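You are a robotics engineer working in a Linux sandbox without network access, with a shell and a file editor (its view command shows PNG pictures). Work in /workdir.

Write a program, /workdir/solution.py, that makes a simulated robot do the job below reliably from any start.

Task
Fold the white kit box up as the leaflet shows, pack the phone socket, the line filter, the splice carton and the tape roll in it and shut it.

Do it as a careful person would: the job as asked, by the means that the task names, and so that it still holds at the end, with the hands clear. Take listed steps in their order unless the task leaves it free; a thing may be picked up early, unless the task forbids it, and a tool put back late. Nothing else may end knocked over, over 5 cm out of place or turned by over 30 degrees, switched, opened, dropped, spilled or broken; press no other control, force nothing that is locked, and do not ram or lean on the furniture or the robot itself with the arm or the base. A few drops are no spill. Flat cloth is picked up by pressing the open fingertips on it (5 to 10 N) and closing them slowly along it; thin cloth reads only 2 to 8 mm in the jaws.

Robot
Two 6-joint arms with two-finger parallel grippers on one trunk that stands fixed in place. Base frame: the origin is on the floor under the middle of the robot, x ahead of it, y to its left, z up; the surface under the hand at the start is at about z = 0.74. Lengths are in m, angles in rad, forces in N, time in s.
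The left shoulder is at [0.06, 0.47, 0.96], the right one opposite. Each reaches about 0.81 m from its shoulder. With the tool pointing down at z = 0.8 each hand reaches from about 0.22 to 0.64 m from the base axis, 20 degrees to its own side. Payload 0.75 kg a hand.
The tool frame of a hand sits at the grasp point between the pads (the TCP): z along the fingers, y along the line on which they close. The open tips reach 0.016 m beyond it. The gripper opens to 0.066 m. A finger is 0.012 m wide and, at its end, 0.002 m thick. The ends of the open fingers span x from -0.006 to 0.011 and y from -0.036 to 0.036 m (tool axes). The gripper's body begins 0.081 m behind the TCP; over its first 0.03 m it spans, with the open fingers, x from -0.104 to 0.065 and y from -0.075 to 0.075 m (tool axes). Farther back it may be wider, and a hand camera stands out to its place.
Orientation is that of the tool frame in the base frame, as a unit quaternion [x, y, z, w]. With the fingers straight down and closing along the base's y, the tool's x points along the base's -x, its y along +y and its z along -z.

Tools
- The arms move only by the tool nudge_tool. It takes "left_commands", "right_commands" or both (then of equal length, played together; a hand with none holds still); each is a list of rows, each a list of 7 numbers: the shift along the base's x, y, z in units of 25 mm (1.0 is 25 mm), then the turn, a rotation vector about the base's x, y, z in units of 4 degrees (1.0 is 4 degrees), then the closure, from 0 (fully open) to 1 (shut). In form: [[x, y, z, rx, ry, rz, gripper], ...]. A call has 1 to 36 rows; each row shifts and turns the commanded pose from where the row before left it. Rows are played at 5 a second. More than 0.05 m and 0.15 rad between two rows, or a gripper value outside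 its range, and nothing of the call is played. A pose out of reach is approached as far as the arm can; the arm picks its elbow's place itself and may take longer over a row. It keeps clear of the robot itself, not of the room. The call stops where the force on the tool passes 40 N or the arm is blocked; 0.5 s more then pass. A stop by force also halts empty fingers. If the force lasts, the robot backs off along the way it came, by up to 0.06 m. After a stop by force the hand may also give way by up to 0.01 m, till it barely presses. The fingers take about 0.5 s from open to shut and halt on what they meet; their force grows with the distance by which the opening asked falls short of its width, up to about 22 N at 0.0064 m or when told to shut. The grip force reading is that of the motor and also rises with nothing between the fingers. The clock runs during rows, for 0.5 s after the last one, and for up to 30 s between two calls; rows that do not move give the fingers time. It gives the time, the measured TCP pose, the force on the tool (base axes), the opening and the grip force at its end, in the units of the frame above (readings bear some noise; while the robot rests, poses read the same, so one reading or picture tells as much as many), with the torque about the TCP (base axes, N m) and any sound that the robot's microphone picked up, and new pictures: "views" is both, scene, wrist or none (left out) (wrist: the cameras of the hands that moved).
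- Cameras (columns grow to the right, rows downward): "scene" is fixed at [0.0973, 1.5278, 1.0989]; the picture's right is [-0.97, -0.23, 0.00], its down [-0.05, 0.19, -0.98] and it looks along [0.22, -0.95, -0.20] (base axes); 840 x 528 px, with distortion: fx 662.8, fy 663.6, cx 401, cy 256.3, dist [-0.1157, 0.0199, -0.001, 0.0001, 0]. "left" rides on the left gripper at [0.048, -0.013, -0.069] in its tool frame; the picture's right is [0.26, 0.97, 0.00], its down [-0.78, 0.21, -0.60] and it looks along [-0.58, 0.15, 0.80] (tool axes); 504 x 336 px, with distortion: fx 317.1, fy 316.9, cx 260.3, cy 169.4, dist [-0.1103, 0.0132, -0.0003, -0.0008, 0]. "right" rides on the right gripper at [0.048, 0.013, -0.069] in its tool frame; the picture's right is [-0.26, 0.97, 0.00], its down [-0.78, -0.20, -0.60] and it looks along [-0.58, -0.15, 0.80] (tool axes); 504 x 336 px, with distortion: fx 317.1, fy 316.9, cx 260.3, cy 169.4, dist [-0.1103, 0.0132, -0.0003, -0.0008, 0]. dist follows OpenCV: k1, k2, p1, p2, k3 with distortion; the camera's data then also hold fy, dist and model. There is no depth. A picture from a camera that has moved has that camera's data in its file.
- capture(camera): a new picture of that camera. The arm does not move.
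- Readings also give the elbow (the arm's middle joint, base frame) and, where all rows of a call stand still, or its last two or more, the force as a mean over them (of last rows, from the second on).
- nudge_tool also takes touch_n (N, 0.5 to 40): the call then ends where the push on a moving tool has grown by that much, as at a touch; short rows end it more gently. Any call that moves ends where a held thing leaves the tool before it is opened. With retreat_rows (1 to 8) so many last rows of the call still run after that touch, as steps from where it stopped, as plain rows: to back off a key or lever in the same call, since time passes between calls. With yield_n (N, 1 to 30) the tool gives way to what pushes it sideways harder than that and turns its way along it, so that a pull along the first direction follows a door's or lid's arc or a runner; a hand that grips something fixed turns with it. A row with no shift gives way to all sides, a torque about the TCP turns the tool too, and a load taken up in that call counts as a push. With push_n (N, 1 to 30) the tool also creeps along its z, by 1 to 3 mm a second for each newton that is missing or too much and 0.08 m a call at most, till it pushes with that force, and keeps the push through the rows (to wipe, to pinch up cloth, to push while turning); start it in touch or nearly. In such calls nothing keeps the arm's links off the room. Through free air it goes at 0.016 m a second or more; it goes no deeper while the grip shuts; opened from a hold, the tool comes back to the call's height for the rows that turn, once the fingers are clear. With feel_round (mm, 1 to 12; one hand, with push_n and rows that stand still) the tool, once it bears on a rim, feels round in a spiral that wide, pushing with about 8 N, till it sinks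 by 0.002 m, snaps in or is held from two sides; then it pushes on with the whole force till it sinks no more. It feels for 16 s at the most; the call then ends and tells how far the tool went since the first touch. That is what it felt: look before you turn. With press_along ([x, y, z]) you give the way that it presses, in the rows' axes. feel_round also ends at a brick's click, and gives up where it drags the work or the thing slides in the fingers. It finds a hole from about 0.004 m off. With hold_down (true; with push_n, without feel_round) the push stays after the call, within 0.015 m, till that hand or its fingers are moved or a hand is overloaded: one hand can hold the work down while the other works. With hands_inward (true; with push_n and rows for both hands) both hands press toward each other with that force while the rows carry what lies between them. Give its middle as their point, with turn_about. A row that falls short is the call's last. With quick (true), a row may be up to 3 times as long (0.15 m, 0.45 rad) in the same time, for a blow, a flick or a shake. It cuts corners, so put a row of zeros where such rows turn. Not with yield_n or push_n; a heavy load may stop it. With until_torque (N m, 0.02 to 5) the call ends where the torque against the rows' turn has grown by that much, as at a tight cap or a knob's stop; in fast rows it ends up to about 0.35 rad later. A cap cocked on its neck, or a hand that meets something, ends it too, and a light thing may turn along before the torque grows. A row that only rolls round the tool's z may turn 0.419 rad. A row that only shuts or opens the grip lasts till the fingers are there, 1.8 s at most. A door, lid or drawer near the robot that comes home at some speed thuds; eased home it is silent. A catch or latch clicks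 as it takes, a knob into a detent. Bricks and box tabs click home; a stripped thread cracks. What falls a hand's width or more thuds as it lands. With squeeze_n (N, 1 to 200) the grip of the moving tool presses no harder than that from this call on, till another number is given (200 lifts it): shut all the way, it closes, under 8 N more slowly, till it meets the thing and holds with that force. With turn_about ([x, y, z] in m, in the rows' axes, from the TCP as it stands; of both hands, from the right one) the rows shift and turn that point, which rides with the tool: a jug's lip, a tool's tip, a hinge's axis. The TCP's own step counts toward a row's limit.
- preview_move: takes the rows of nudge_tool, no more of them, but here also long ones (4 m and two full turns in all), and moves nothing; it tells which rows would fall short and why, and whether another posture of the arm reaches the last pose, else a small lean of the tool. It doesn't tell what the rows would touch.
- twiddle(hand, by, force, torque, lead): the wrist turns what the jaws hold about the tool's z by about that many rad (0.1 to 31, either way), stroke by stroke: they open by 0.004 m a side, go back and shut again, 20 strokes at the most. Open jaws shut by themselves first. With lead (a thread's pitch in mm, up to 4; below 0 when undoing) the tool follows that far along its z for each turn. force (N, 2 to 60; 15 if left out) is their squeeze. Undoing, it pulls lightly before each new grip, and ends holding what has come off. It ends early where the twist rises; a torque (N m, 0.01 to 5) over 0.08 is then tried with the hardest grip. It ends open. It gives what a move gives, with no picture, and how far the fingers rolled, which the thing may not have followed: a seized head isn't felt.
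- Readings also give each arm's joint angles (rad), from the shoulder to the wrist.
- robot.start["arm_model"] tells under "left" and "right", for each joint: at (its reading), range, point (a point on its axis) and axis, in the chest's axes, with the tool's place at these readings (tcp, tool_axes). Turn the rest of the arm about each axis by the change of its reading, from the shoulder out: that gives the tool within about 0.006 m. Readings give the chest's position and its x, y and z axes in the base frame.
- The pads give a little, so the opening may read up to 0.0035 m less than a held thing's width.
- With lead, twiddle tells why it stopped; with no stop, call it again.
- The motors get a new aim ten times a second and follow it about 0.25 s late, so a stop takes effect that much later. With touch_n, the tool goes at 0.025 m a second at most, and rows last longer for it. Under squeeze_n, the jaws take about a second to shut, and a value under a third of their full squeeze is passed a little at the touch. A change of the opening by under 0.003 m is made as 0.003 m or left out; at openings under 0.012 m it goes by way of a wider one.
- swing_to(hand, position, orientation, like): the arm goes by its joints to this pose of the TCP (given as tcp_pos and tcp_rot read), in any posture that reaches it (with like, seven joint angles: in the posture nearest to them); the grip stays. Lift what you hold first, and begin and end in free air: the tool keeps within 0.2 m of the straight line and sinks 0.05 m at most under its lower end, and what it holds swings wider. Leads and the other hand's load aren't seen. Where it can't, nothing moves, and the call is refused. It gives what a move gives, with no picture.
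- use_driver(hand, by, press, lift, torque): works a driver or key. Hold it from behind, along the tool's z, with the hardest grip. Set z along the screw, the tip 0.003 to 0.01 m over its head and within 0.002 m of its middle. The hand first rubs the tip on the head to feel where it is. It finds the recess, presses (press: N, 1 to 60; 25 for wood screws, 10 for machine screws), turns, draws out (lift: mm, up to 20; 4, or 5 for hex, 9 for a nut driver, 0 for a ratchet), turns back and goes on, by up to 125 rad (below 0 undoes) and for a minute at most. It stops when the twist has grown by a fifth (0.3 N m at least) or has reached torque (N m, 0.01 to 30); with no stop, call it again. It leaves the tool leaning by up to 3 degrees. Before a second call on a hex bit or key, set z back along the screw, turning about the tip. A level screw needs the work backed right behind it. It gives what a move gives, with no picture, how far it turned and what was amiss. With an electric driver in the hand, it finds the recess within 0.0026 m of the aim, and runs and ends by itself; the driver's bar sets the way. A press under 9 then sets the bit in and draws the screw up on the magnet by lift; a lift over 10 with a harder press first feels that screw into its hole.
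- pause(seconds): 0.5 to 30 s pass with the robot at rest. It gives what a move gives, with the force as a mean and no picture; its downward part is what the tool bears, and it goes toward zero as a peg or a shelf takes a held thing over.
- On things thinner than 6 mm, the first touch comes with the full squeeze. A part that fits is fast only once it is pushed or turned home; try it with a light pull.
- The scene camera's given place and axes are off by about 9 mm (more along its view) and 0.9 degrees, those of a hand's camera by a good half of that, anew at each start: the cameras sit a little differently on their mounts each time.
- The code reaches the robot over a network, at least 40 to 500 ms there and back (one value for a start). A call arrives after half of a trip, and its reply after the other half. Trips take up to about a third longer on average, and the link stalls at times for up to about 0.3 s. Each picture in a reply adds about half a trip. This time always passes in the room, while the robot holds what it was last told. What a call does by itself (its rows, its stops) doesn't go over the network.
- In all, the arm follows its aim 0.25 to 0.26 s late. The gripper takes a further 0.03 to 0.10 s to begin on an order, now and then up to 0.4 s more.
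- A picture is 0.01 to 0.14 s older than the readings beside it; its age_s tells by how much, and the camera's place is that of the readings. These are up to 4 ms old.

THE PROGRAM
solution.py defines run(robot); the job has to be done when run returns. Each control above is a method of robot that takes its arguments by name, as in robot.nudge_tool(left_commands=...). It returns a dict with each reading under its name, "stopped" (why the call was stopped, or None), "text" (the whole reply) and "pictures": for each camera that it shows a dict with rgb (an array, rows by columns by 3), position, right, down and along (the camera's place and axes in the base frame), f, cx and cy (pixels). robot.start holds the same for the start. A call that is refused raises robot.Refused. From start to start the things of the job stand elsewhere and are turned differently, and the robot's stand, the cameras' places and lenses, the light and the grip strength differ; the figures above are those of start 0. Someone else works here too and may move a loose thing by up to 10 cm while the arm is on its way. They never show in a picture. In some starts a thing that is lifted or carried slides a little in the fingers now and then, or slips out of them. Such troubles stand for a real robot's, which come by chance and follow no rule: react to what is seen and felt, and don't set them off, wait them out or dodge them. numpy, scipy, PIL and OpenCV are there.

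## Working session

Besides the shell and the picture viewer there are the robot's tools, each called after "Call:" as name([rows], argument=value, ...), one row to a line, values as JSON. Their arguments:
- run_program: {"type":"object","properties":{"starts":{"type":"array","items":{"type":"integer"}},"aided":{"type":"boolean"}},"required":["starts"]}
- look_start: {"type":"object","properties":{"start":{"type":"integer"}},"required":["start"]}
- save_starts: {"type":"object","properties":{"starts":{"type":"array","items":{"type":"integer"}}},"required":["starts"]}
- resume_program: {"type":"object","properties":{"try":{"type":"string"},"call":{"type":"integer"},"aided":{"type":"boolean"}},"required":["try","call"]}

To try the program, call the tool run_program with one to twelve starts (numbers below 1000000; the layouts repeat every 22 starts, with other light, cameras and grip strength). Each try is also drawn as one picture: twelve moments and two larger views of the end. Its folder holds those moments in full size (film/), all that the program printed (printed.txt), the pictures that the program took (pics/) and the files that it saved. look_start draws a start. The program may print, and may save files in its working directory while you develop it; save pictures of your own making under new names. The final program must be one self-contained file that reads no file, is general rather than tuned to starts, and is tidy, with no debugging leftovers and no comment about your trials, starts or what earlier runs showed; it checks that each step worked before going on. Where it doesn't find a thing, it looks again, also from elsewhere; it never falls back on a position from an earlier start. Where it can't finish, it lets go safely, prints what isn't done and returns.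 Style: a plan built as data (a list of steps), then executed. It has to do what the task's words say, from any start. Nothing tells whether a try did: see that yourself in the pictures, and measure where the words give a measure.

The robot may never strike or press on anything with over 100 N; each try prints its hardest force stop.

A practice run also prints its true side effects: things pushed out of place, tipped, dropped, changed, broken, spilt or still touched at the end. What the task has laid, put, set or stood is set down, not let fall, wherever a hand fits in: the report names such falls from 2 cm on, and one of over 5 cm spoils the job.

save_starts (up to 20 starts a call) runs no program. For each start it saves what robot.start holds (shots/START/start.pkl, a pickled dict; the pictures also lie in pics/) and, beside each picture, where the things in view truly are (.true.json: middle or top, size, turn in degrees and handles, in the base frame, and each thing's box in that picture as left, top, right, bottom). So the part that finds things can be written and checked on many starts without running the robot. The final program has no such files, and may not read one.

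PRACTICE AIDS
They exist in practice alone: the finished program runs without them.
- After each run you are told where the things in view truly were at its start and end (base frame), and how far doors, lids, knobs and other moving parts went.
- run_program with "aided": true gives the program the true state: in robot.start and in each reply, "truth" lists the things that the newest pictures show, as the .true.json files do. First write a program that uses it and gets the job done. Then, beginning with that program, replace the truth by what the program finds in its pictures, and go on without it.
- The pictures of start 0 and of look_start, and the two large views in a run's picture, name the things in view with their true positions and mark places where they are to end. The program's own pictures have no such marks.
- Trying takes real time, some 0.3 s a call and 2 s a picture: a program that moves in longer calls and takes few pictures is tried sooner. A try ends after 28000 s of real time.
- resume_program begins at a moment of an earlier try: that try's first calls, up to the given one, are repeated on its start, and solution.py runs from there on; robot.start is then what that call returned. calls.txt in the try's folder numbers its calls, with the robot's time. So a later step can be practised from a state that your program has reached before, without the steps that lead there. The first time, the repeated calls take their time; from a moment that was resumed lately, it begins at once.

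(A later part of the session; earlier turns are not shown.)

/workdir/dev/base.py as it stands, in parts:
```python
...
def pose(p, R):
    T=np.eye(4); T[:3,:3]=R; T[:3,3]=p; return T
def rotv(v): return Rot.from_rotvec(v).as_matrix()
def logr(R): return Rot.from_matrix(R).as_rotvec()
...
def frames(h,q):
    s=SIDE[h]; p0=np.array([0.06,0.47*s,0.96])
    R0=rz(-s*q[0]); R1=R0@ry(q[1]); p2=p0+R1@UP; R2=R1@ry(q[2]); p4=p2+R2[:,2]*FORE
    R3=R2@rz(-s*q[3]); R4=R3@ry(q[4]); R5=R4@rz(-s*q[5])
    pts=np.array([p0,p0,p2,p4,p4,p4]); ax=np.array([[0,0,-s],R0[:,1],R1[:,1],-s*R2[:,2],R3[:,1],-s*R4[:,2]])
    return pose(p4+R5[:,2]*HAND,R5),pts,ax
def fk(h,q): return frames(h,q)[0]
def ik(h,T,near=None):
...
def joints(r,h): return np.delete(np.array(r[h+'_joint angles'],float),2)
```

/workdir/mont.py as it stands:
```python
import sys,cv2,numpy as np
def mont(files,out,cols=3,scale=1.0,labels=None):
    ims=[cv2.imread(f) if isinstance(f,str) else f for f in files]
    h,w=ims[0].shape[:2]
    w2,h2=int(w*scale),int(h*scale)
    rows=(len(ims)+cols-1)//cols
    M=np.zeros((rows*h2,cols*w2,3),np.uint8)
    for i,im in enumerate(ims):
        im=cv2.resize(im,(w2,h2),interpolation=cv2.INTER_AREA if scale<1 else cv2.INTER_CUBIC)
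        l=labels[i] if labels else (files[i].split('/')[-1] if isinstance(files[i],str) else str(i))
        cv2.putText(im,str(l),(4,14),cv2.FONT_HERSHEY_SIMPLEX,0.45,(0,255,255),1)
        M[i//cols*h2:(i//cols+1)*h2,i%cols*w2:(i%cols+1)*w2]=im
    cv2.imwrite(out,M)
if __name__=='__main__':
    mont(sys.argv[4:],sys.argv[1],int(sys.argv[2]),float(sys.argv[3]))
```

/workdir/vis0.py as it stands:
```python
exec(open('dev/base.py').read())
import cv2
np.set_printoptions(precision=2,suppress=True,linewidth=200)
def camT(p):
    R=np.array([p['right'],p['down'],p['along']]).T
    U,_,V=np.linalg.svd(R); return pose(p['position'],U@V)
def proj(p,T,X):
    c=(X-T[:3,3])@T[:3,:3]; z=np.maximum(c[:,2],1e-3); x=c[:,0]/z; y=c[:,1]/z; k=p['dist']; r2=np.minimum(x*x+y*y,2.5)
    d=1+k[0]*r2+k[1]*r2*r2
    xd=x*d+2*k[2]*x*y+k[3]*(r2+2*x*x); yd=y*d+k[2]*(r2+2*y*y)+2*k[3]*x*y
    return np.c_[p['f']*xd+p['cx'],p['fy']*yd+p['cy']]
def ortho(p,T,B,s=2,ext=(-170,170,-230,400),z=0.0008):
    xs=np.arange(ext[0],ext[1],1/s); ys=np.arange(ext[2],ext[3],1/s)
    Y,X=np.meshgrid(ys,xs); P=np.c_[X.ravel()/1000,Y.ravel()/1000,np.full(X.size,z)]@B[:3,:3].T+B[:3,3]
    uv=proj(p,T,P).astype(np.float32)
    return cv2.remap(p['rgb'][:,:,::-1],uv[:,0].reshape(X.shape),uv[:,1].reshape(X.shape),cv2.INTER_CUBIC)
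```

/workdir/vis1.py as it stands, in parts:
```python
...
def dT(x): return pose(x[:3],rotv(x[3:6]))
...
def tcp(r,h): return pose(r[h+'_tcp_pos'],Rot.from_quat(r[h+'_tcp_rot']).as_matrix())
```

View /workdir/v/a.png

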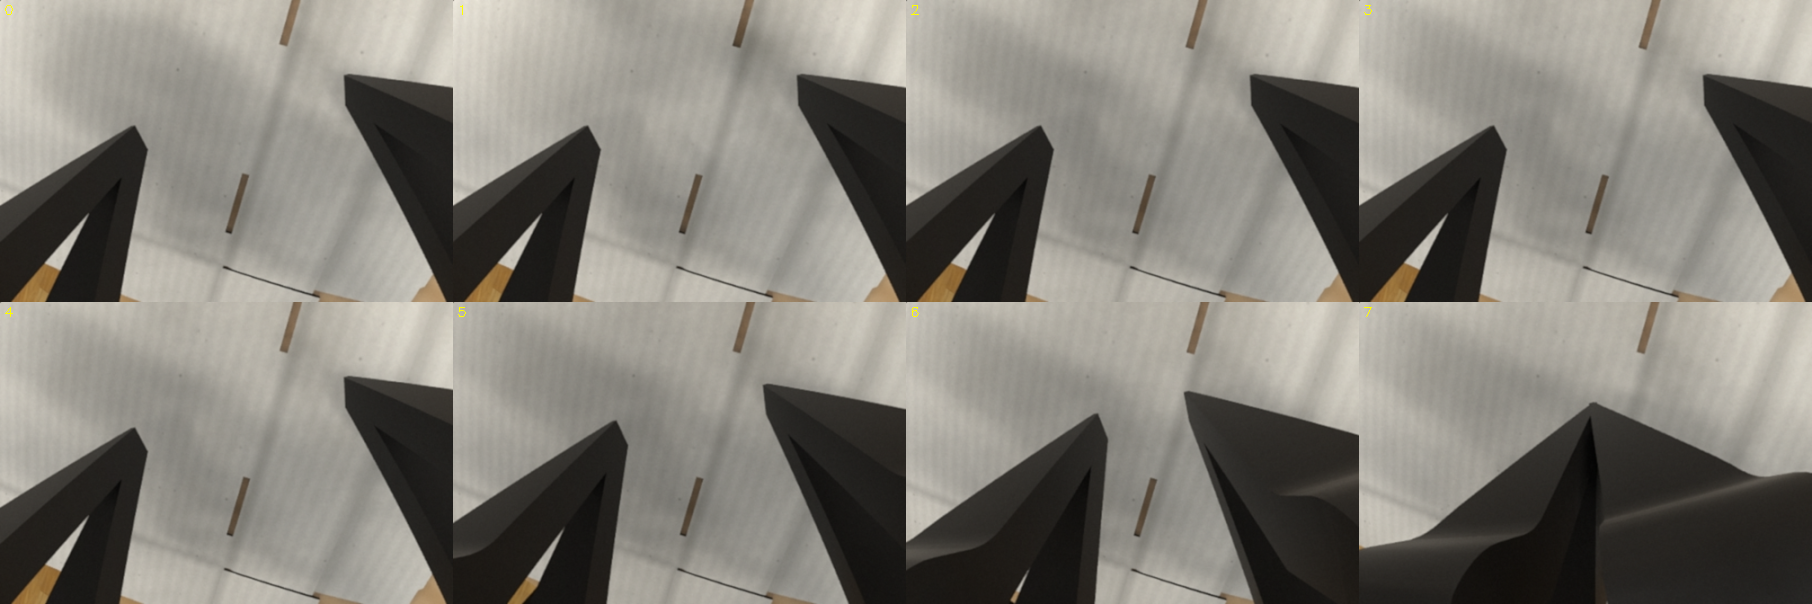

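```bash
cd /workdir; cat >> dev/base.py <<'E'
def gravity(h,q):
    # torque-like lever arms (m) of the link masses about each joint
    T,pts,ax=frames(h,q)
    c=[(pts[1]+pts[2])/2*1,pts[2]*0.5+pts[3]*0.5,pts[3]+T[:3,:3]@[0.01,0,0.09]]
    m=[0.9,0.7,0.9]; first=[1,2,5]
    t=np.zeros(6)
    for ci,mi,f in zip(c,m,first):
        for j in range(f+1): t[j]+=np.cross(ci-pts[j],[0,0,-9.81*mi])@ax[j]
    return t
E
cat > an7.py <<'E'
exec(open('vis1.py').read())
for run in('005_start20','005_start14'):
    log=pickle.load(open(f'runs/{run}/log.pkl','rb')); out=pickle.load(open(f'fit_{run}.pkl','rb'))
    for h in('left','right'):
        D=[]
        for hh,i,B,T,(X,m,n) in out:
            if hh!=h: continue
            r=log[i][2]; p=r['pictures'][h]; M=tcp(r,h); Xc=np.linalg.inv(M)@camT(p)
            E=np.linalg.inv(M)@T@np.linalg.inv(Xc)
            if np.linalg.norm(E[:3,3])>0.024 or len(X)<50: continue
            q=ik(h,M,joints(r,h)); qp=joints(log[i-1][2],h)
            D.append((p,q,gravity(h,q),np.sign(q-qp),X,m,n,Xc))
        Xc=D[0][-1].copy(); Xc[:3,3]=np.mean([d[-1][:3,3] for d in D],0); Xc[:3,:3]=Rot.from_matrix([d[-1][:3,:3] for d in D]).mean().as_matrix()
        print(run,h,len(D),Xc[:3,3]*1000,np.degrees(logr(Xc[:3,:3])))
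        for name,on in [('off+he',[0,1]),('off+he+base',[0,1,2]),('off+he+base+flex',[0,1,2,3]),('+sign',[0,1,2,3,4]),('+dir',[0,1,2,3,5]),('+gain',[0,1,2,3,6]),('all',[0,1,2,3,4,5,6])]:
            def full(x):
                P=np.zeros((7,6)); P[on]=x.reshape(-1,6); return P
            def f(x):
                P=full(x); o=[]
                for p,q,g,sg,X,m,n,_ in D:
                    T=dT(P[2])@fk(h,q+P[0]+P[3]*g+P[4]*np.tanh(g/0.02)+P[5]*sg+P[6]*(q-D[8][1]))@dT(P[1])@Xc
                    o.append(((proj(p,T,X)-m)*n).sum(1))
                o.append(x*10)
                return np.concatenate(o)
            s=least_squares(f,np.zeros(6*len(on)),loss='soft_l1',f_scale=0.5); P=full(s.x)
            print('  ',name,'med',np.round(np.median(abs(s.fun)),2),'p90',np.round(np.percentile(abs(s.fun),90),2))
            if name in('off+he+base+flex','all'):
                for k in on: print('        ',['off','he','base','flex','sign','dir','gain'][k],np.round(P[k]*1000,1))
E
python3 an7.py
```

```text
005_start20 left 16 [ 47.74 -12.51 -69.17] [-31.18 -23.99  72.5 ]
   off+he med 0.3 p90 1.02
   off+he+base med 0.22 p90 0.52
   off+he+base+flex med 0.18 p90 0.52
         off [-15.4   6.8   0.8  80.1   4.5  22.9]
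         he [ -5.9  -0.7   2.    5.3 -11.9 -22.9]
         base [10.  -5.1  4.  -8.2 -3.2 10. ]
         flex [  0.   -0.2   0.1   2.   -0.8 -69. ]
   +sign med 0.17 p90 0.51
   +dir med 0.15 p90 0.48
   +gain med 0.17 p90 0.46
   all med 0.13 p90 0.38
         off [-16.4   2.7  -0.9  80.    3.8  14.3]
         he [ -5.3  -0.7   0.2   5.3 -13.2 -14.3]
         base [ 8.  -3.8  0.6 -5.7 -1.3 12. ]
         flex [  -0.    -0.6    0.6   -8.6  -12.  -132. ]
         sign [-0.   2.7 -0.9  1.4  0.7  2.1]
         dir [ 0.1 -0.7 -0.8  0.1  0.2 14.3]
         gain [-2.8 -0.2 -3.4 -1.3 -5.3  0.2]
005_start20 right 16 [ 47.4   13.23 -69.41] [-25.68 -33.4  100.83]
   off+he med 0.44 p90 1.0
   off+he+base med 0.22 p90 0.55
   off+he+base+flex med 0.2 p90 0.57
         off [  4.6   6.2   2.1 -46.4   4.3  24.2]
         he [-2.4 -3.3  6.5  1.1  4.  24.2]
         base [  7.8   2.1  -5.6   0.8 -11.8   8.4]
         flex [-0.   0.2 -0.  -5.2 -1.9 25. ]
   +sign med 0.2 p90 0.56
   +dir med 0.18 p90 0.54
   +gain med 0.17 p90 0.51
   all med 0.16 p90 0.49
         off [  5.    7.9  -1.  -53.8   1.7  24.3]
         he [-2.1 -2.9  6.7  3.4  5.1 24.3]
         base [  6.8   0.5  -4.    0.1 -10.3   8.3]
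         flex [ -0.   -0.6   0.7  32.    4.7 190.6]
         sign [-0.   7.9 -1.  -1.1 -0.7 -5.4]
         dir [-0.  -0.2 -0.6 -0.4 -0.4  0. ]
         gain [-0.6  1.4  0.4 26.9  2.   0. ]
005_start14 left 18 [ 48.01 -12.55 -69.12] [-31.12 -23.98  72.43]
   off+he med 0.51 p90 1.42
   off+he+base med 0.19 p90 0.49
   off+he+base+flex med 0.19 p90 0.47
         off [ -8.   -3.1   4.4  47.7 -35.1 -30.4]
         he [-4.   3.1  3.2 -3.2 -0.6 30.5]
         base [-2.  -2.   0.3 -2.1  0.4  8.8]
         flex [ 0.   0.4 -0.3 -0.8 -2.3 -1.1]
   +sign med 0.16 p90 0.44
   +dir med 0.16 p90 0.45
   +gain med 0.18 p90 0.45
   all med 0.13 p90 0.37
         off [ -8.5   6.2  -1.5  47.8 -37.7 -32. ]
         he [-3.7  3.2  3.1 -3.  -0.4 32. ]
         base [-2.4 -1.8  1.  -1.6  0.6  9.6]
         flex [ 0.  -2.   1.7  4.6 -5.4 38.9]
         sign [-0.   6.2 -1.5  1.   1.  -1.5]
         dir [ 0.2  0.1 -0.4 -0.1 -0.3  1.3]
         gain [-1.4 10.2 -0.1  6.7  0.8 -0.3]
005_start14 right 17 [ 48.54  12.83 -69.42] [-25.62 -33.32 100.84]
   off+he med 0.33 p90 0.84
   off+he+base med 0.19 p90 0.58
   off+he+base+flex med 0.17 p90 0.57
         off [ -6.3  14.4  13.8  25.5 -18.6   9.3]
         he [-8.2 -1.2  7.5 -0.5 -3.1  9.3]
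         base [ 12.5   3.4   1.5   6.  -14.7  -0.4]
         flex [-0.   0.  -2.   0.4  4.9 37.1]
   +sign med 0.18 p90 0.56
   +dir med 0.16 p90 0.55
   +gain med 0.16 p90 0.54
   all med 0.16 p90 0.5
         off [ -6.1  14.8  -0.2  23.4 -15.9   7.6]
         he [-8.2 -1.7  6.6 -1.7 -4.7  7.6]
         base [  9.8  -3.5  -1.2  -0.7 -13.1  -1.8]
         flex [ -0.   -1.7  -0.2   6.4   7.2 102.3]
         sign [-0.  14.8 -0.2 -0.6  0.  -2.4]
         dir [-0.2 -0.1 -0.2  0.3  0.1  1.7]
         gain [-3.  10.6  6.2  7.1  5.1 -3.1]
```

```bash
cd /workdir
cat > an8.py <<'E'
exec(open('vis1.py').read())
from mont import mont
log=pickle.load(open('runs/005_start20/log.pkl','rb'))
ims=[]
for r in [log[-4][2],log[-3][2],log[-2][2],log[-1][2]]:
    p=r['pictures']['right']; X=np.linalg.inv(tcp(r,'right'))@camT(p); w=r['right_opening']/2
    im=np.clip(255*(p['rgb'][:,:,::-1]/200.)**0.5,0,255).astype(np.uint8)
    im=cv2.resize(im,None,fx=1.8,fy=1.8,interpolation=cv2.INTER_CUBIC)
    for s in(1,-1):
        for P in [(0.006,w,0.016),(-0.006,w,0.016),(0.006,w+.002,0.016),(0,w,0)]:
            u=proj(p,X@dT(np.array([-2.1,-2.9,6.7,0,0,0])*0),np.array([[P[0],s*P[1],P[2]]]))[0]; cv2.circle(im,(int(u[0]*1.8),int(u[1]*1.8)),2,(0,0,255),-1)
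    ims.append(im); print(w)
mont(ims,'v/a.png',2,1)
im=cv2.imread('shots/13/pics/000_scene.png')[0:200,300:560]; im2=cv2.imread('shots/11/pics/000_scene.png')[0:270,380:700]; im3=cv2.imread('shots/8/pics/000_scene.png')[0:270,180:500];im4=cv2.imread('shots/6/pics/000_scene.png')[0:270,330:650]
mont([np.clip(255*(i/200.)**0.6,0,255).astype(np.uint8) for i in(im2,im3,im4)],'v/b.png',3,2)
E
python3 an8.py
```

```text
0.03295
0.02295
0.01335
0.0
```

View /workdir/v/a.png

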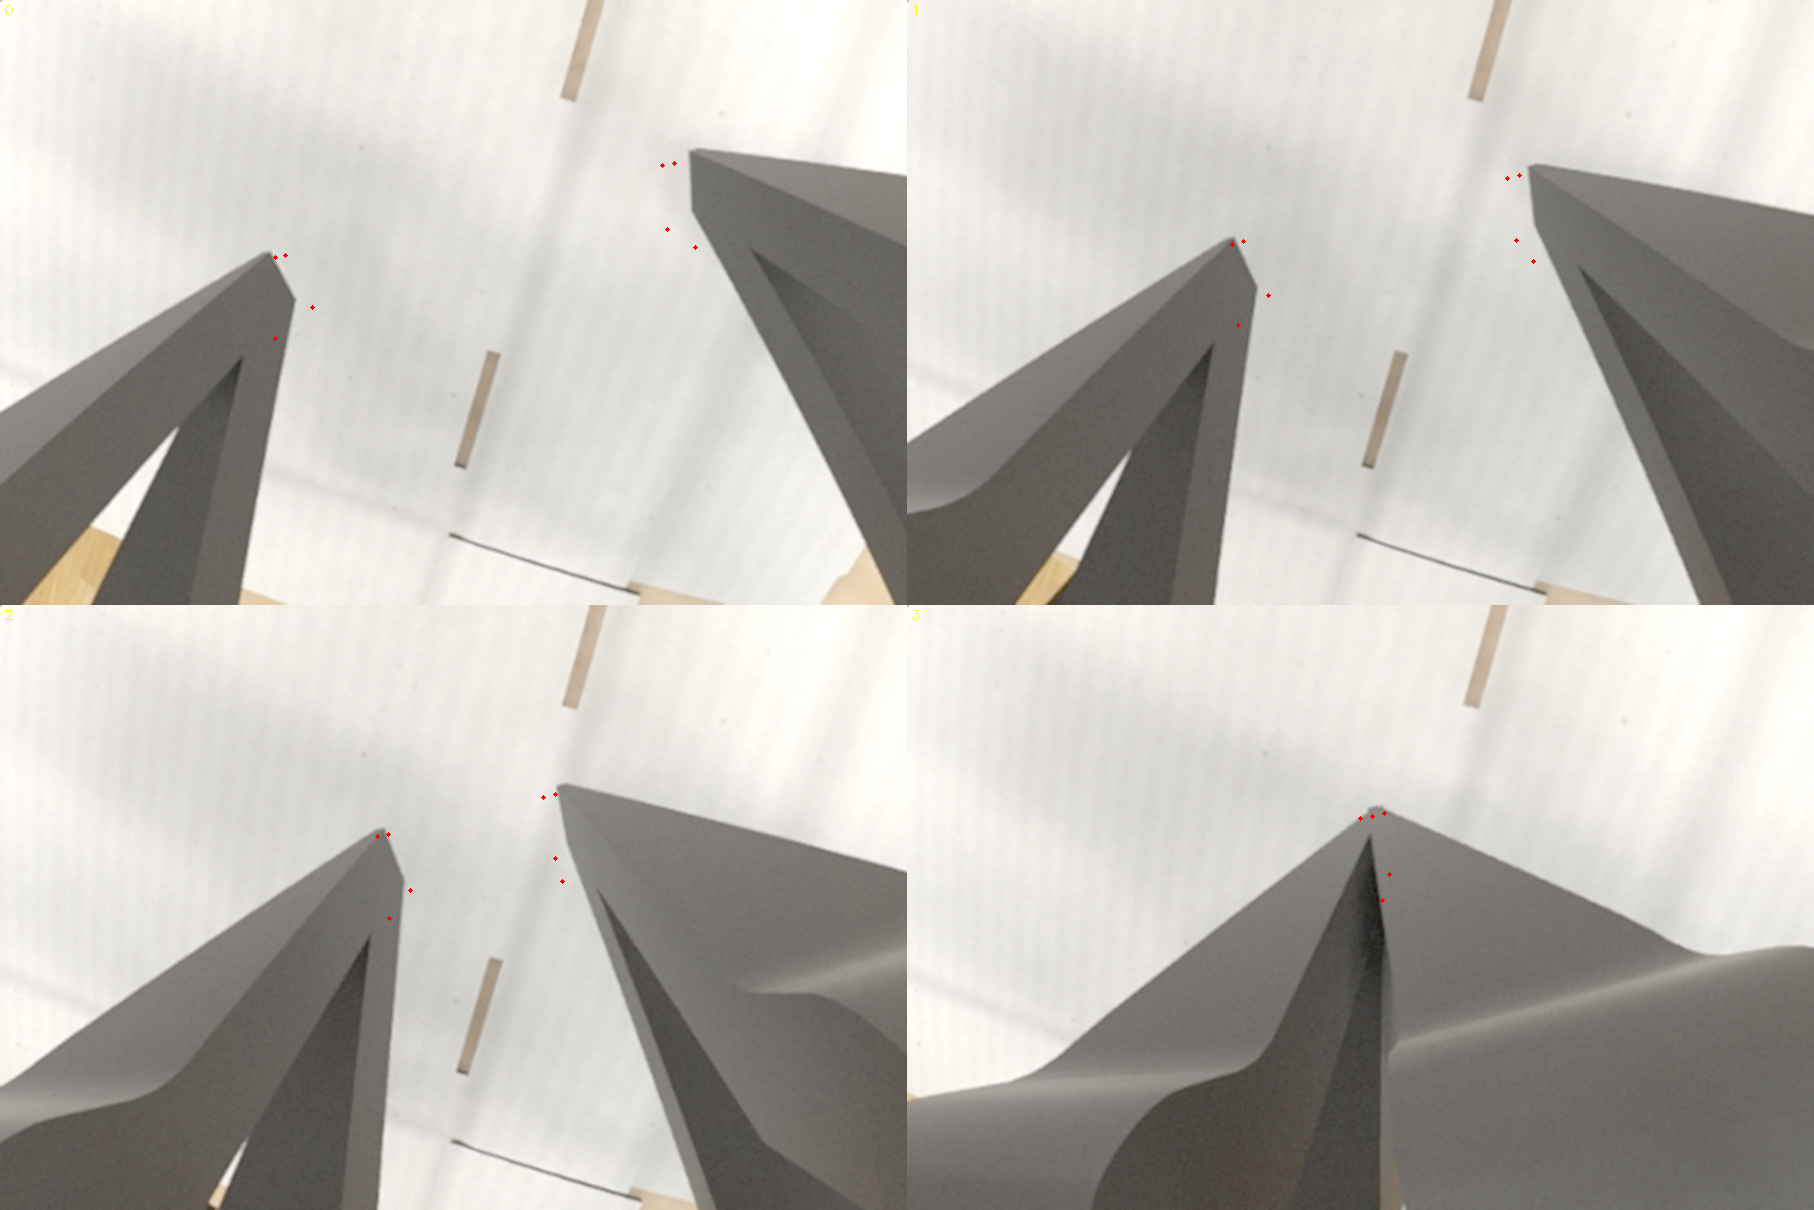

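View /workdir/v/b.png

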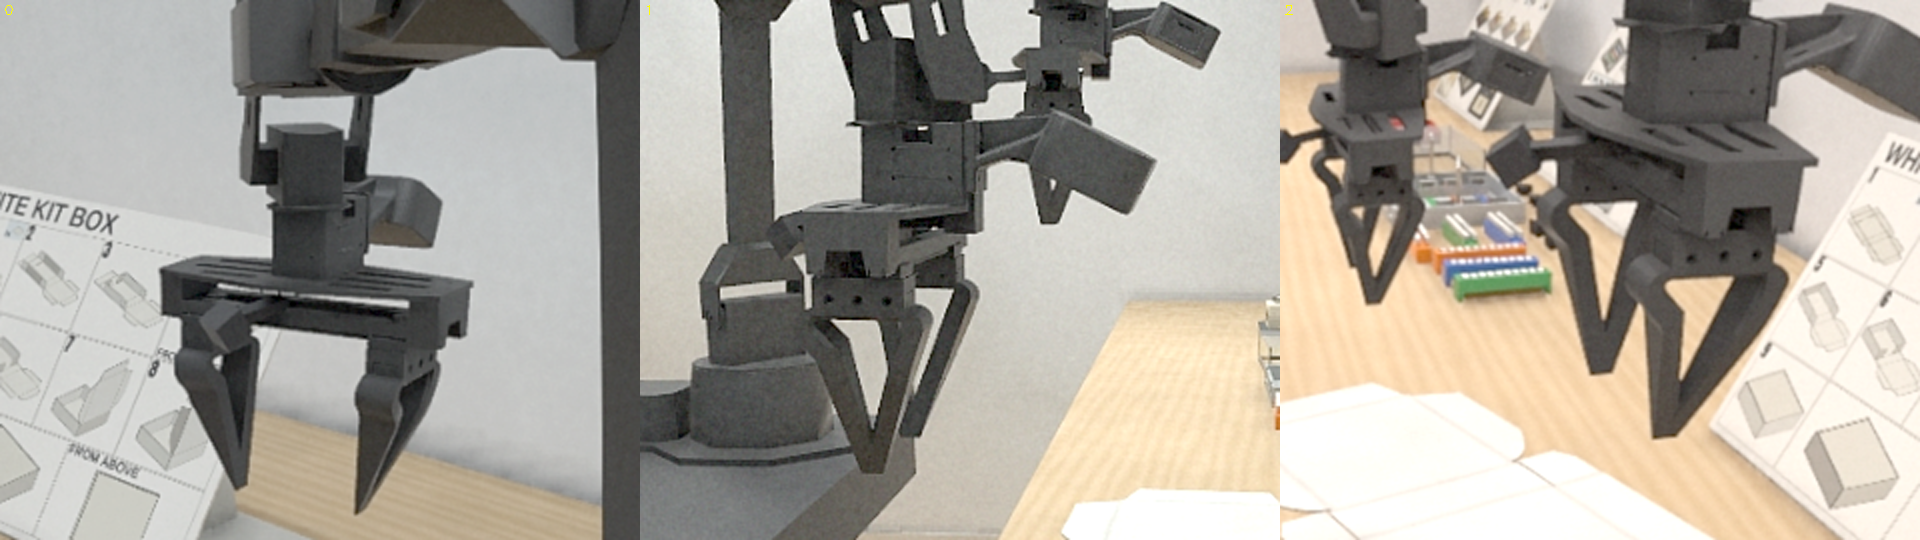

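```bash
cd /workdir; cat > an9.py <<'E'
exec(open('vis1.py').read())
from mont import mont
# groups of pictures that share one camera error
G=[]
for i in range(22):
    r=pickle.load(open(f'shots/{i}/start.pkl','rb'))
    for h in('left','right'): G.append([(h,r)])
for run in('005_start20','005_start14'):
    log=pickle.load(open(f'runs/{run}/log.pkl','rb'))
    G.append([('left',log[k][2]) for k in(-8,-7,-6)]); G.append([('right',log[k][2]) for k in(-4,-3,-2)])
# lines: (start xyz, end xyz) in mm, y relative to inner face; outward sign
L=np.array([[[6,1.5,15],[21,13,-25]],[[6,0,16],[-6,0,16]],[[-6,0,15],[-20,0,-25]]],float)
def pts(L,w):
    out=[]
    for s in(1,-1):
        for k,(a,b) in enumerate(L):
            for t in (np.linspace(.08,1,10) if k!=1 else np.linspace(.15,.85,6)): out.append([s,k,t])
    return np.array(out)
I=pts(L,0)
def P3(L,w,I):
    k=I[:,1].astype(int); P=L[k,0]*(1-I[:,2:3])+L[k,1]*I[:,2:3]; D=L[k,1]-L[k,0]
    P=P+[0,w*1000,0]; P[:,1]*=I[:,0]; D=D*np.c_[np.ones(len(I)),I[:,0],np.ones(len(I))]
    C=np.c_[np.zeros(len(I)),(w*1000+3)*I[:,0],np.full(len(I),-5.)]
    return P/1000,D/1000,C/1000
def meas(p,T,L,w,rng):
    P,D,C=P3(L,w,I); u=proj(p,T,P); d=proj(p,T,P+D*0.01)-u; n=np.c_[d[:,1],-d[:,0]]; n/=np.linalg.norm(n,axis=1)[:,None]
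    n*=np.sign(((u-proj(p,T,C))*n).sum(1))[:,None]
    ts=np.arange(-rng-1,rng+1.01,0.5); Q=(u[:,None]+n[:,None]*ts[None,:,None]).astype(np.float32)
    g=cv2.GaussianBlur(p['rgb'][...,0].astype(np.float32),(0,0),0.7)
    v=cv2.remap(g,Q[...,0],Q[...,1],cv2.INTER_LINEAR,borderMode=cv2.BORDER_REPLICATE)
    g=v[:,4:]-v[:,:-4]; i=np.clip(g.argmax(1),1,g.shape[1]-2); r=np.arange(len(g)); a,b,c=g[r,i-1],g[r,i],g[r,i+1]
    m=u+n*(ts[2+i]+0.5*np.clip(0.5*(a-c)/(a-2*b+c-1e-6),-1,1))[:,None]
    ok=(b>25)&(b>=a)&(b>=c)&(m[:,0]>3)&(m[:,0]<500)&(m[:,1]>3)&(m[:,1]<332)
    return I[ok],m[ok],n[ok]
E=np.zeros((len(G),6))
for it,rng in enumerate((30,20,10,5,3,2)):
    M=[[ (r['pictures'][h],np.linalg.inv(tcp(r,h))@camT(r['pictures'][h]),r[h+'_opening']/2) for h,r in g] for g in G]
    Z=[[meas(p,dT(e/1000)@X,L,w,rng) for p,X,w in g] for g,e in zip(M,E)]
    def rg(k,L,e):
        o=[((proj(p,dT(e/1000)@X,P3(L,w,i)[0])-m)*n).sum(1) for (p,X,w),(i,m,n) in zip(M[k],Z[k])]
        return np.concatenate(o+[e*np.array([.1,.1,.1,.06,.06,.06])])
    def mk(x):
        A=L.copy(); A[0,:,:2]+=x[:4].reshape(2,2); A[2,:,:2]+=x[4:8].reshape(2,2); A[1,:,1:]+=x[8:12].reshape(2,2); return A
    from scipy.linalg import block_diag
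    sizes=[len(rg(k,L,E[k])) for k in range(len(G))]
    sp=np.c_[np.ones((sum(sizes),12)),block_diag(*[np.ones((s,6)) for s in sizes])]; sp=np.r_[sp,np.ones((12,sp.shape[1]))*(np.arange(sp.shape[1])<12)]
    s=least_squares(lambda x:np.concatenate([rg(k,mk(x),x[12+6*k:18+6*k]) for k in range(len(G))]+[x[:12]*0.1]),np.r_[np.zeros(12),E.ravel()],jac_sparsity=sp,loss='soft_l1',f_scale=rng/4,max_nfev=25,tr_options=dict(atol=1e-10,btol=1e-10))
    L=mk(s.x); E=s.x[12:].reshape(-1,6); print(np.median(abs(s.fun)),np.percentile(abs(s.fun),95))
print(np.round(L,2).tolist()); print(E[0:44:2].mean(0),E[1:44:2].mean(0),E.std(0)); print(E[44:]); print(E[[40,41,28,29]])
E
python3 an9.py
```

```text
0.7213370534624776 4.533255070092293
0.27425490888312865 1.8378367445243895
0.12683033214654316 0.7162610460861155
0.14155490675118113 1.0133629225404752
0.11448702398636137 0.5873200678090783
0.10881594094381658 0.6721621276708283
[[[10.03, 2.47, 15.0], [17.94, 19.97, -25.0]], [[6.0, -0.35, 15.18], [-6.0, 0.55, 14.52]], [[0.18, -0.06, 15.0], [-14.57, 4.05, -25.0]]]
[ 1.41 -0.46 -1.99 -4.51  0.01 -0.72] [-0.35  0.56  0.45 -0.45  0.03  0.02] [4.16 3.45 6.19 5.24 5.66 5.55]
[[-3.94 -0.54  0.39  2.16 -5.4  -7.36]
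 [-1.22 -1.91  7.41  1.98  4.85  0.79]
 [-1.73  2.78  3.45 -5.25 -0.14 -1.22]
 [-4.35 -0.29  6.95  4.24  1.75 -1.83]]
[[-3.68 -1.5   0.52  0.87 -8.27 -8.04]
 [-0.79 -3.31  7.52  3.22  5.51  1.33]
 [-2.44  2.79  3.1  -6.08  0.56  0.41]
 [-6.64 -0.18  6.53  1.85  0.51 -1.98]]
```

```bash
cd /workdir; python3 - <<'E'
s=open('an9.py').read()
s=s.replace("""A=L.copy(); A[0,:,:2]+=x[:4].reshape(2,2); A[2,:,:2]+=x[4:8].reshape(2,2); A[1,:,1:]+=x[8:12].reshape(2,2); return A""",
"""A=L.copy(); A[1]+=x[:6].reshape(2,3); A[0,0]=A[1,0]+[0,A[0,0,1]-L[1,0,1]+x[6],0]; A[2,0]=A[1,1]; A[0,1,:2]+=x[7:9]; A[2,1,:2]+=x[9:11]; A[1,:,2]=A[1,:,2].mean(); A[0,0,2]=A[2,0,2]=A[1,0,2]; return A""")
s=s.replace("return np.concatenate(o+[e*np.array([.1,.1,.1,.06,.06,.06])])","""K={44:[-5.5,-0.7,0.8],45:[-2.2,-3.1,6.6],46:[-3.8,3.1,3.1],47:[-8.2,-1.5,7]}
        return np.concatenate(o+[e*np.array([.02,.02,.02,.04,.04,.04])]+([(e[:3]+np.cross(e[3:]/1000,[48,0,-69])*0-K[k])*0.5] if k in K else []))""")
s=s.replace("L=np.array([[[6,1.5,15],[21,13,-25]],[[6,0,16],[-6,0,16]],[[-6,0,15],[-20,0,-25]]],float)","L=np.array([[[6,1.5,16],[21,13,-25]],[[6,0,16],[-6,0,16]],[[-6,0,16],[-20,0,-25]]],float)")
s=s.replace("(30,20,10,5,3,2)","(30,20,10,5,3,2,2)").replace("x[:12]*0.1","x[:12]*0.02")
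open('an9.py','w').write(s)
E
python3 an9.py
```

```text
0.6918285511122906 4.56118622041213
0.24598609665150073 1.469966993676892
0.10666180655352288 0.5797600991933299
0.08799413106778488 0.47722373009665237
0.08395951597455317 0.4645442164307857
0.08132027840706978 0.44081649785369703
0.07877453418422986 0.43758864055719476
[[[8.11, 2.16, 15.26], [16.07, 19.76, -25.0]], [[8.11, -0.0, 15.26], [-1.64, -0.07, 15.26]], [[-1.64, -0.07, 15.26], [-16.43, 4.04, -25.0]]]
[-0.48 -0.48 -2.12 -4.21  0.34 -0.99] [-2.61  0.25  1.27 -0.75  0.53  1.16] [4.16 3.51 4.8  5.45 5.93 5.44]
[[-5.86 -0.53  0.41  2.93 -4.58 -7.83]
 [-3.08 -1.92  7.19  2.08  4.86  0.74]
 [-3.55  2.75  3.06 -5.89  0.3  -1.79]
 [-6.24 -0.29  6.9   4.44  2.72 -1.45]]
[[-5.58 -1.51  0.49  1.98 -7.83 -8.14]
 [-2.64 -3.33  7.34  3.45  8.03  0.97]
 [-4.32  2.79  2.97 -6.88  1.79 -0.25]
 [-8.54 -0.17  6.45  2.22 -0.69 -1.77]]
```

```bash
cd /workdir
cat > an10.py <<'E'
exec(open('vis1.py').read())
A=[]
for run in('005_start20','005_start14'):
    log=pickle.load(open(f'runs/{run}/log.pkl','rb')); C={}
    for i,(n,k,r) in enumerate(log):
        if n=='swing_to': C[k['hand']]=pose(k['position'],Rot.from_quat(k['orientation']).as_matrix())
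        if n!='nudge_tool': continue
        for h in('left','right'):
            if h+'_commands' not in k: continue
            qs=[ik(h,C[h],joints(r,h))]
            for row in k[h+'_commands']:
                C[h]=pose(C[h][:3,3]+np.array(row[:3])*0.025,rotv(np.radians(np.array(row[3:6])*4))@C[h][:3,:3]); qs.append(ik(h,C[h],joints(r,h)))
            if i>=106 or C[h][2,3]<0.785 or any(q is None for q in qs): continue
            q=ik(h,tcp(r,h),joints(r,h)); A.append((run,h,q,q-qs[-1],qs[-1]-qs[0],gravity(h,q)))
print(len(A))
for j in range(6):
  for key in [(a,b) for a in('005_start20','005_start14') for b in('left','right')]:
    S=[a for a in A if abs(a[4][j])>0.05 and a[:2]==key]
    e=np.array([a[3][j] for a in S])*1000; g=np.array([a[5][j] for a in S]); s=np.sign([a[4][j] for a in S])
    X=np.c_[g,-s] if j in(1,2,4,3) else np.c_[-s]
    c=np.linalg.lstsq(X,e,rcond=None)[0]
    X2=np.c_[g,-s,-s*abs(g),np.ones(len(g))]; c2=np.linalg.lstsq(X2,e,rcond=None)[0]
    print(j,key,len(S),c,'rms',np.round((e-X@c).std(),2),'|',c2,np.round((e-X2@c2).std(),2),'g',np.round([g.min(),g.max()],2))
E
python3 an10.py
```

```text
116
0 ('005_start20', 'left') 20 [3.37] rms 1.94 | [0.   3.35 0.   0.26] 1.94 g [0. 0.]
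0 ('005_start20', 'right') 19 [4.52] rms 1.27 | [ 0.    4.53  0.   -0.19] 1.27 g [0. 0.]
0 ('005_start14', 'left') 20 [3.42] rms 2.18 | [0.   3.22 0.   1.03] 2.18 g [0. 0.]
0 ('005_start14', 'right') 18 [3.85] rms 1.98 | [ 0.    3.92  0.   -0.63] 1.98 g [0. 0.]
1 ('005_start20', 'left') 28 [ 2.47 13.16] rms 3.65 | [ 1.63 -4.71  2.39  7.57] 2.9 g [2.62 8.82]
1 ('005_start20', 'right') 19 [ 2.55 14.94] rms 3.84 | [ 2.87 20.06 -0.59 -2.94] 3.83 g [7.01 9.45]
1 ('005_start14', 'left') 28 [ 2.39 14.08] rms 4.79 | [ 2.62 -1.77  2.26 -0.4 ] 3.72 g [2.57 9.01]
1 ('005_start14', 'right') 20 [ 2.43 14.26] rms 4.72 | [ 1.23 -9.79  2.84 11.05] 4.2 g [6.64 9.74]
2 ('005_start20', 'left') 22 [3.56 8.83] rms 4.22 | [ 2.52 -6.61  4.85  2.83] 3.97 g [2.55 3.69]
2 ('005_start20', 'right') 21 [4.21 9.83] rms 5.96 | [-3.83 23.21 -3.77 28.04] 5.8 g [3.11 3.73]
2 ('005_start14', 'left') 22 [ 4.18 10.6 ] rms 7.21 | [ 3.68 -7.46  5.59  0.97] 7.05 g [2.65 3.73]
2 ('005_start14', 'right') 21 [4.03 9.83] rms 8.67 | [  9.63 -55.7   18.73 -20.81] 7.51 g [3.12 4.05]
3 ('005_start20', 'left') 24 [8.86 2.83] rms 2.21 | [ 5.85  1.87  6.74 -0.28] 2.11 g [-0.52  0.25]
3 ('005_start20', 'right') 21 [12.12  3.27] rms 1.75 | [12.5   3.14  0.44  0.25] 1.75 g [-0.58  0.25]
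3 ('005_start14', 'left') 25 [4.05 2.07] rms 5.3 | [4.17 0.65 7.52 0.69] 5.25 g [-0.52  0.29]
3 ('005_start14', 'right') 21 [6.82 3.2 ] rms 3.65 | [6.27 1.24 8.55 1.1 ] 3.47 g [-0.54  0.26]
4 ('005_start20', 'left') 28 [9.68 2.76] rms 4.02 | [ 3.54  1.18 12.27 -0.64] 3.84 g [-0.41  0.2 ]
4 ('005_start20', 'right') 24 [18.74  3.6 ] rms 5.23 | [13.02  2.74  8.07 -1.45] 5.13 g [-0.35  0.39]
4 ('005_start14', 'left') 26 [4.9  2.48] rms 4.71 | [  6.27   3.91 -11.28  -2.59] 4.6 g [-0.39  0.21]
4 ('005_start14', 'right') 23 [3.85 2.23] rms 4.82 | [ 1.7   1.79  2.87 -2.97] 4.79 g [-0.33  0.43]
5 ('005_start20', 'left') 25 [5.2] rms 3.37 | [-120.62    4.24  -47.05   -1.79] 2.9 g [-0.04  0.03]
5 ('005_start20', 'right') 19 [6.37] rms 3.97 | [-23.57   6.69 -43.08  -1.01] 3.87 g [-0.04  0.04]
5 ('005_start14', 'left') 25 [5.12] rms 5.5 | [-91.69   3.8   -3.34  -1.6 ] 5.31 g [-0.04  0.03]
5 ('005_start14', 'right') 20 [5.29] rms 4.72 | [12.36  3.24 29.41 -2.78] 4.47 g [-0.05  0.02]
```

```bash
cd /workdir; cat > an11.py <<'E'
exec(open('vis1.py').read())
A=[]
for run in('005_start20','005_start14','004_start14'):
    log=pickle.load(open(f'runs/{run}/log.pkl','rb')); C={}
    for i,(n,k,r) in enumerate(log):
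        if n=='swing_to': C[k['hand']]=pose(k['position'],Rot.from_quat(k['orientation']).as_matrix())
        if n!='nudge_tool': continue
        if 'out of reach' in r['text']: break
        for h in('left','right'):
            if h+'_commands' not in k: continue
            for row in k[h+'_commands']:
                C[h]=pose(C[h][:3,3]+np.array(row[:3])*0.025,rotv(np.radians(np.array(row[3:6])*4))@C[h][:3,:3])
            qc=ik(h,C[h],joints(r,h))
            q=ik(h,tcp(r,h),joints(r,h)); T,pts,ax=frames(h,q)
            tau=np.cross(ax,T[:3,3]-pts)@r[h+'_force']+ax@r[h+'_ft_torque']
            A.append((q-qc,tau,gravity(h,q),np.sin(q[4])))
e,t,g=[np.array([a[k] for a in A]) for k in range(3)]
for j in range(6):
    X=np.c_[t[:,j],g[:,j]] if 0<j<5 else t[:,j:j+1]
    c=np.linalg.lstsq(X,e[:,j]*1000,rcond=None)[0]; print(j,'mrad/Nm',c,'rms',(e[:,j]*1000-X@c).std(),'tau range',t[:,j].min(),t[:,j].max(),'e range',e[:,j].min()*1000,e[:,j].max()*1000)
E
python3 an11.py; grep "down left" runs/005_start14/printed.txt | cut -c1-140
```

```text
0 mrad/Nm [2.23] rms 3.3729200990875143 tau range -1.95169 2.4680200000000005 e range -9.303729796462878 9.474862129970285
1 mrad/Nm [4.36 2.12] rms 11.53756471795204 tau range -15.843624829924673 2.7182204888282433 e range -50.193191609415045 43.098074753158855
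2 mrad/Nm [3.09 3.14] rms 5.929724906389851 tau range -4.100278812488671 4.501481151942496 e range -9.368733517212346 47.00422235207369
3 mrad/Nm [13.15  9.45] rms 4.240683699918158 tau range -0.637399913100251 0.8305042873232034 e range -12.89556294160532 17.219245126601113
4 mrad/Nm [ 0.77 17.58] rms 6.602103481434977 tau range -3.8106013470540856 3.9371793000070263 e range -17.363433461302648 28.6980490610933
5 mrad/Nm [50.7] rms 4.860212891415594 tau range -0.17679106119330784 0.16719576084062493 e range -24.014078561346743 13.036212115062895
down left t 78.5 pos [357.3   2.3 769. ] m-c [-2.7  2.3 -6. ] rot [ 0.7  0.5 -0. ] F [0.5, -1.6, 3.0] op 0.0
down left t 79.5 pos [357.1   3.3 762.5] m-c [-2.9  3.3 -7.5] rot [ 0.9  0.6 -0. ] F [-2.3, 2.7, 2.4] op 0.0
down left t 80.5 pos [356.9   3.4 756.8] m-c [-3.1  3.4 -8.2] rot [0.9 0.6 0.1] F [-1.8, 1.5, 3.2] op 0.0
down left t 81.5 pos [357.1   2.9 754.7] m-c [-2.9  2.9 -5.3] rot [0.9 0.6 0.1] F [-3.0, 3.6, 5.2] op 0.0
down left t 82.4 pos [357.4   2.2 754.7] m-c [-2.6  2.2 -0.3] rot [0.6 0.5 0.1] F [-2.3, 2.6, 8.3] op 0.0
down left t 83.4 pos [3.585e+02 3.000e-01 7.543e+02] m-c [-1.5  0.3  4.3] rot [0.1 0.2 0.1] F [-5.4, 7.3, 14.6] op 0.0
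down left t 84.4 pos [359.   -0.8 754.4] m-c [-1.  -0.8  9.4] rot [-0.3  0.1  0.2] F [-5.5, 7.7, 19.6] op 0.0
down left t 85.3 pos [359.8  -2.2 754.5] m-c [-0.2 -2.2 14.5] rot [-0.7 -0.1  0.1] F [-6.4, 10.6, 22.8] op 0.0
down left t 86.3 pos [360.4  -3.6 754.3] m-c [ 0.4 -3.6 19.3] rot [-1.  -0.3  0.3] F [-11.1, 15.2, 28.2] op 0.0
down left t 94.0 pos [355.2   3.  767.7] m-c [-4.8  3.  -7.3] rot [ 0.9  0.7 -0.1] F [-3.3, 2.6, 3.9] op 0.0
down left t 95.0 pos [355.7   2.6 763.7] m-c [-4.3  2.6 -6.3] rot [0.7 0.5 0.1] F [-1.0, 0.3, 4.2] op 0.0
down left t 95.9 pos [355.2   3.1 758.3] m-c [-4.8  3.1 -6.7] rot [0.8 0.5 0.1] F [-1.0, 1.3, 3.2] op 0.0
down left t 96.9 pos [354.5   3.8 752.9] m-c [-5.5  3.8 -7.1] rot [0.8 0.7 0. ] F [-2.8, 3.0, 4.4] op 0.0
down left t 97.8 pos [355.    2.4 752.6] m-c [-5.   2.4 -2.4] rot [0.4 0.6 0.2] F [-4.6, 6.3, 9.4] op 0.0
down left t 98.8 pos [355.5   1.3 752.6] m-c [-4.5  1.3  2.6] rot [0.  0.5 0.1] F [-4.9, 6.7, 12.9] op 0.0
down left t 99.8 pos [357.4  -1.6 752.3] m-c [-2.6 -1.6  7.3] rot [-0.5  0.3  0.2] F [-7.1, 8.8, 17.8] op 0.0
down left t 100.8 pos [359.1  -4.  752.2] m-c [-0.9 -4.  12.2] rot [-1.  -0.   0.3] F [-6.1, 9.0, 21.0] op 0.0
down left t 101.8 pos [360.   -5.8 752.5] m-c [ 0.  -5.8 17.5] rot [-1.5 -0.2  0.1] F [-8.2, 10.2, 25.0] op 0.0
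down left t 117.0 pos [435.4  91.2 769.6] m-c [-4.6  1.2 -5.4] rot [ 0.4  0.7 -0.1] F [-0.3, -1.0, 2.5] op 0.0
down left t 118.0 pos [435.2  91.  765.5] m-c [-4.8  1.  -4.5] rot [ 0.3  0.8 -0.1] F [0.5, -0.5, 3.1] op 0.0
down left t 118.9 pos [435.2  91.2 760.2] m-c [-4.8  1.2 -4.8] rot [ 0.3  0.6 -0.1] F [0.7, -1.0, 3.9] op 0.0
down left t 119.9 pos [435.1  91.2 756.1] m-c [-4.9  1.2 -3.9] rot [ 0.3  0.8 -0.1] F [-2.0, 1.0, 5.9] op 0.0
down left t 120.9 pos [436.1  90.3 755.6] m-c [-3.9  0.3  0.6] rot [-0.1  0.3 -0.1] F [-4.1, 1.8, 10.2] op 0.0
down left t 121.8 pos [437.2  89.  755.6] m-c [-2.8 -1.   5.6] rot [-0.5  0.1  0. ] F [-7.1, 5.5, 16.9] op 0.0
down left t 122.8 pos [439.5  86.9 755.5] m-c [-0.5 -3.1 10.5] rot [-0.9 -0.3  0.2] F [-10.4, 9.8, 21.7] op 0.0
down left t 123.8 pos [441.6  85.3 755.4] m-c [ 1.6 -4.7 15.4] rot [-1.3 -0.7  0.1] F [-9.9, 8.6, 25.0] op 0.0
down left t 124.8 pos [442.7  83.8 755.7] m-c [ 2.7 -6.2 20.7] rot [-1.7 -1.1  0. ] F [-13.8, 11.6, 28.9] op 0.0
```

```bash
cd /workdir
cat > cal.py <<'E'
exec(open('vis1.py').read())
FL=np.array([[[8.11,2.16,15.26],[16.07,19.76,-25]],[[8.11,0,15.26],[-1.64,0,15.26]],[[-1.64,0,15.26],[-16.43,4.04,-25]]])
src=open('an9.py').read(); exec(src[src.index('def pts'):src.index('E=np.zeros')].replace('I=pts(L,0)','I=pts(FL,0)'))
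CAL={}
for run,st in(('005_start20',20),('005_start14',14)):
    log=pickle.load(open(f'runs/{run}/log.pkl','rb')); out=pickle.load(open(f'fit_{run}.pkl','rb')); CAL[st]={}
    for h in('left','right'):
        D=[]
        for hh,i,B,T,(X,m,n) in out:
            if hh!=h: continue
            r=log[i][2]; p=r['pictures'][h]; M=tcp(r,h); Xc=np.linalg.inv(M)@camT(p)
            E=np.linalg.inv(M)@T@np.linalg.inv(Xc)
            if np.linalg.norm(E[:3,3])>0.024 or len(X)<50: continue
            D.append((p,ik(h,M,joints(r,h)),X,m,n,Xc))
        Xc=D[0][-1].copy(); Xc[:3,3]=np.mean([d[-1][:3,3] for d in D],0); Xc[:3,:3]=Rot.from_matrix([d[-1][:3,:3] for d in D]).mean().as_matrix()
        p=D[3][0]; e=np.zeros(6)
        for rng in(30,15,6,3,2):
            i,m,n=meas(p,dT(e)@Xc,FL,0.033,rng)
            ff=lambda e:np.r_[((proj(p,dT(e)@Xc,P3(FL,0.033,i)[0])-m)*n).sum(1),e*40]
            e=least_squares(ff,e,loss='soft_l1',f_scale=rng/4).x
        def f(x):
            P=x.reshape(4,6); o=[ff(P[1])]
            for p,q,X,m,n,_ in D:
                T=dT(P[2])@fk(h,q+P[0])@dT(P[3])@dT(P[1])@Xc
                o.append(((proj(p,T,X)-m)*n).sum(1)*0.4)
            o.append(x*np.repeat([10,10,20,500],6)); return np.concatenate(o)
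        s=least_squares(f,np.zeros(24),loss='soft_l1',f_scale=0.3); P=s.x.reshape(4,6); print(st,h,np.median(abs(s.fun)),'\n',P*1000)
        CAL[st][h]=np.round(P,5).tolist()
        for n,k,r in log:
            if h+'_commands' in k and r[h+'_force'][2]>9 and r[h+'_force'][2]<15 and r[h+'_opening']<0.001:
                T=dT(P[2])@fk(h,ik(h,tcp(r,h),joints(r,h))+P[0])@dT(P[3])
                print('  tip z',[round((T@[x/1000,y/1000,0.01526,1])[2]*1000-740,1) for x in(8.1,-1.6) for y in(-2.1,2.1)])
open('dev/cal.py','w').write('CAL='+repr(CAL)+'\n')
E
python3 cal.py
```

```text
20 left 0.09096285825666156 
 [[-23.71   1.7    1.75  79.9    5.71  37.18]
 [ -5.97  -1.06   0.28   5.03 -11.42  -8.41]
 [  5.48  -3.97   2.1   -7.28  -2.45   2.02]
 [  0.23   0.13   1.14   0.24  -0.6   -0.01]]
  tip z [np.float64(1.0), np.float64(0.2), np.float64(0.4), np.float64(-0.5)]
  tip z [np.float64(6.3), np.float64(6.6), np.float64(0.5), np.float64(0.8)]
  tip z [np.float64(0.5), np.float64(0.9), np.float64(5.0), np.float64(5.4)]
20 right 0.08907128239418433 
 [[  6.9   16.66  -0.64 -45.83   3.66  49.15]
 [ -2.12  -3.14   7.06   1.3    5.74   0.24]
 [ 11.86   6.59  -1.7    6.16 -15.07   7.12]
 [ -0.29  -0.07   0.22  -0.25  -0.26   0.01]]
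  tip z [np.float64(-0.8), np.float64(-0.3), np.float64(-0.6), np.float64(-0.1)]
  tip z [np.float64(0.1), np.float64(0.1), np.float64(5.4), np.float64(5.4)]
  tip z [np.float64(3.8), np.float64(3.4), np.float64(0.1), np.float64(-0.3)]
  tip z [np.float64(3.7), np.float64(3.4), np.float64(-0.1), np.float64(-0.5)]
14 left 0.0787142293832449 
 [[-12.76   6.39   0.22  47.44 -35.92 -59.58]
 [ -4.08   3.11   2.92  -3.77   0.51   1.51]
 [ -2.9   -3.08   2.67  -4.11  -1.63   4.26]
 [  0.04   0.07   0.77   0.78  -0.34   0.01]]
  tip z [np.float64(0.8), np.float64(-0.2), np.float64(0.7), np.float64(-0.2)]
  tip z [np.float64(6.7), np.float64(6.6), np.float64(1.0), np.float64(0.9)]
  tip z [np.float64(6.8), np.float64(6.7), np.float64(1.0), np.float64(0.9)]
  tip z [np.float64(0.4), np.float64(1.1), np.float64(4.7), np.float64(5.5)]
14 right 0.07989499358743185 
 [[ -9.23  14.3    6.08  25.35 -17.53  22.54]
 [ -8.03  -0.91   6.33   0.16  -3.12  -4.44]
 [ 11.54   3.91   0.61   6.43 -15.07   2.37]
 [ -0.01  -0.17   0.66  -0.48  -0.23   0.01]]
  tip z [np.float64(-0.5), np.float64(0.3), np.float64(-0.6), np.float64(0.1)]
  tip z [np.float64(0.3), np.float64(0.4), np.float64(5.9), np.float64(5.9)]
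  tip z [np.float64(4.4), np.float64(3.8), np.float64(0.6), np.float64(-0.0)]
  tip z [np.float64(4.3), np.float64(3.7), np.float64(0.4), np.float64(-0.2)]
```

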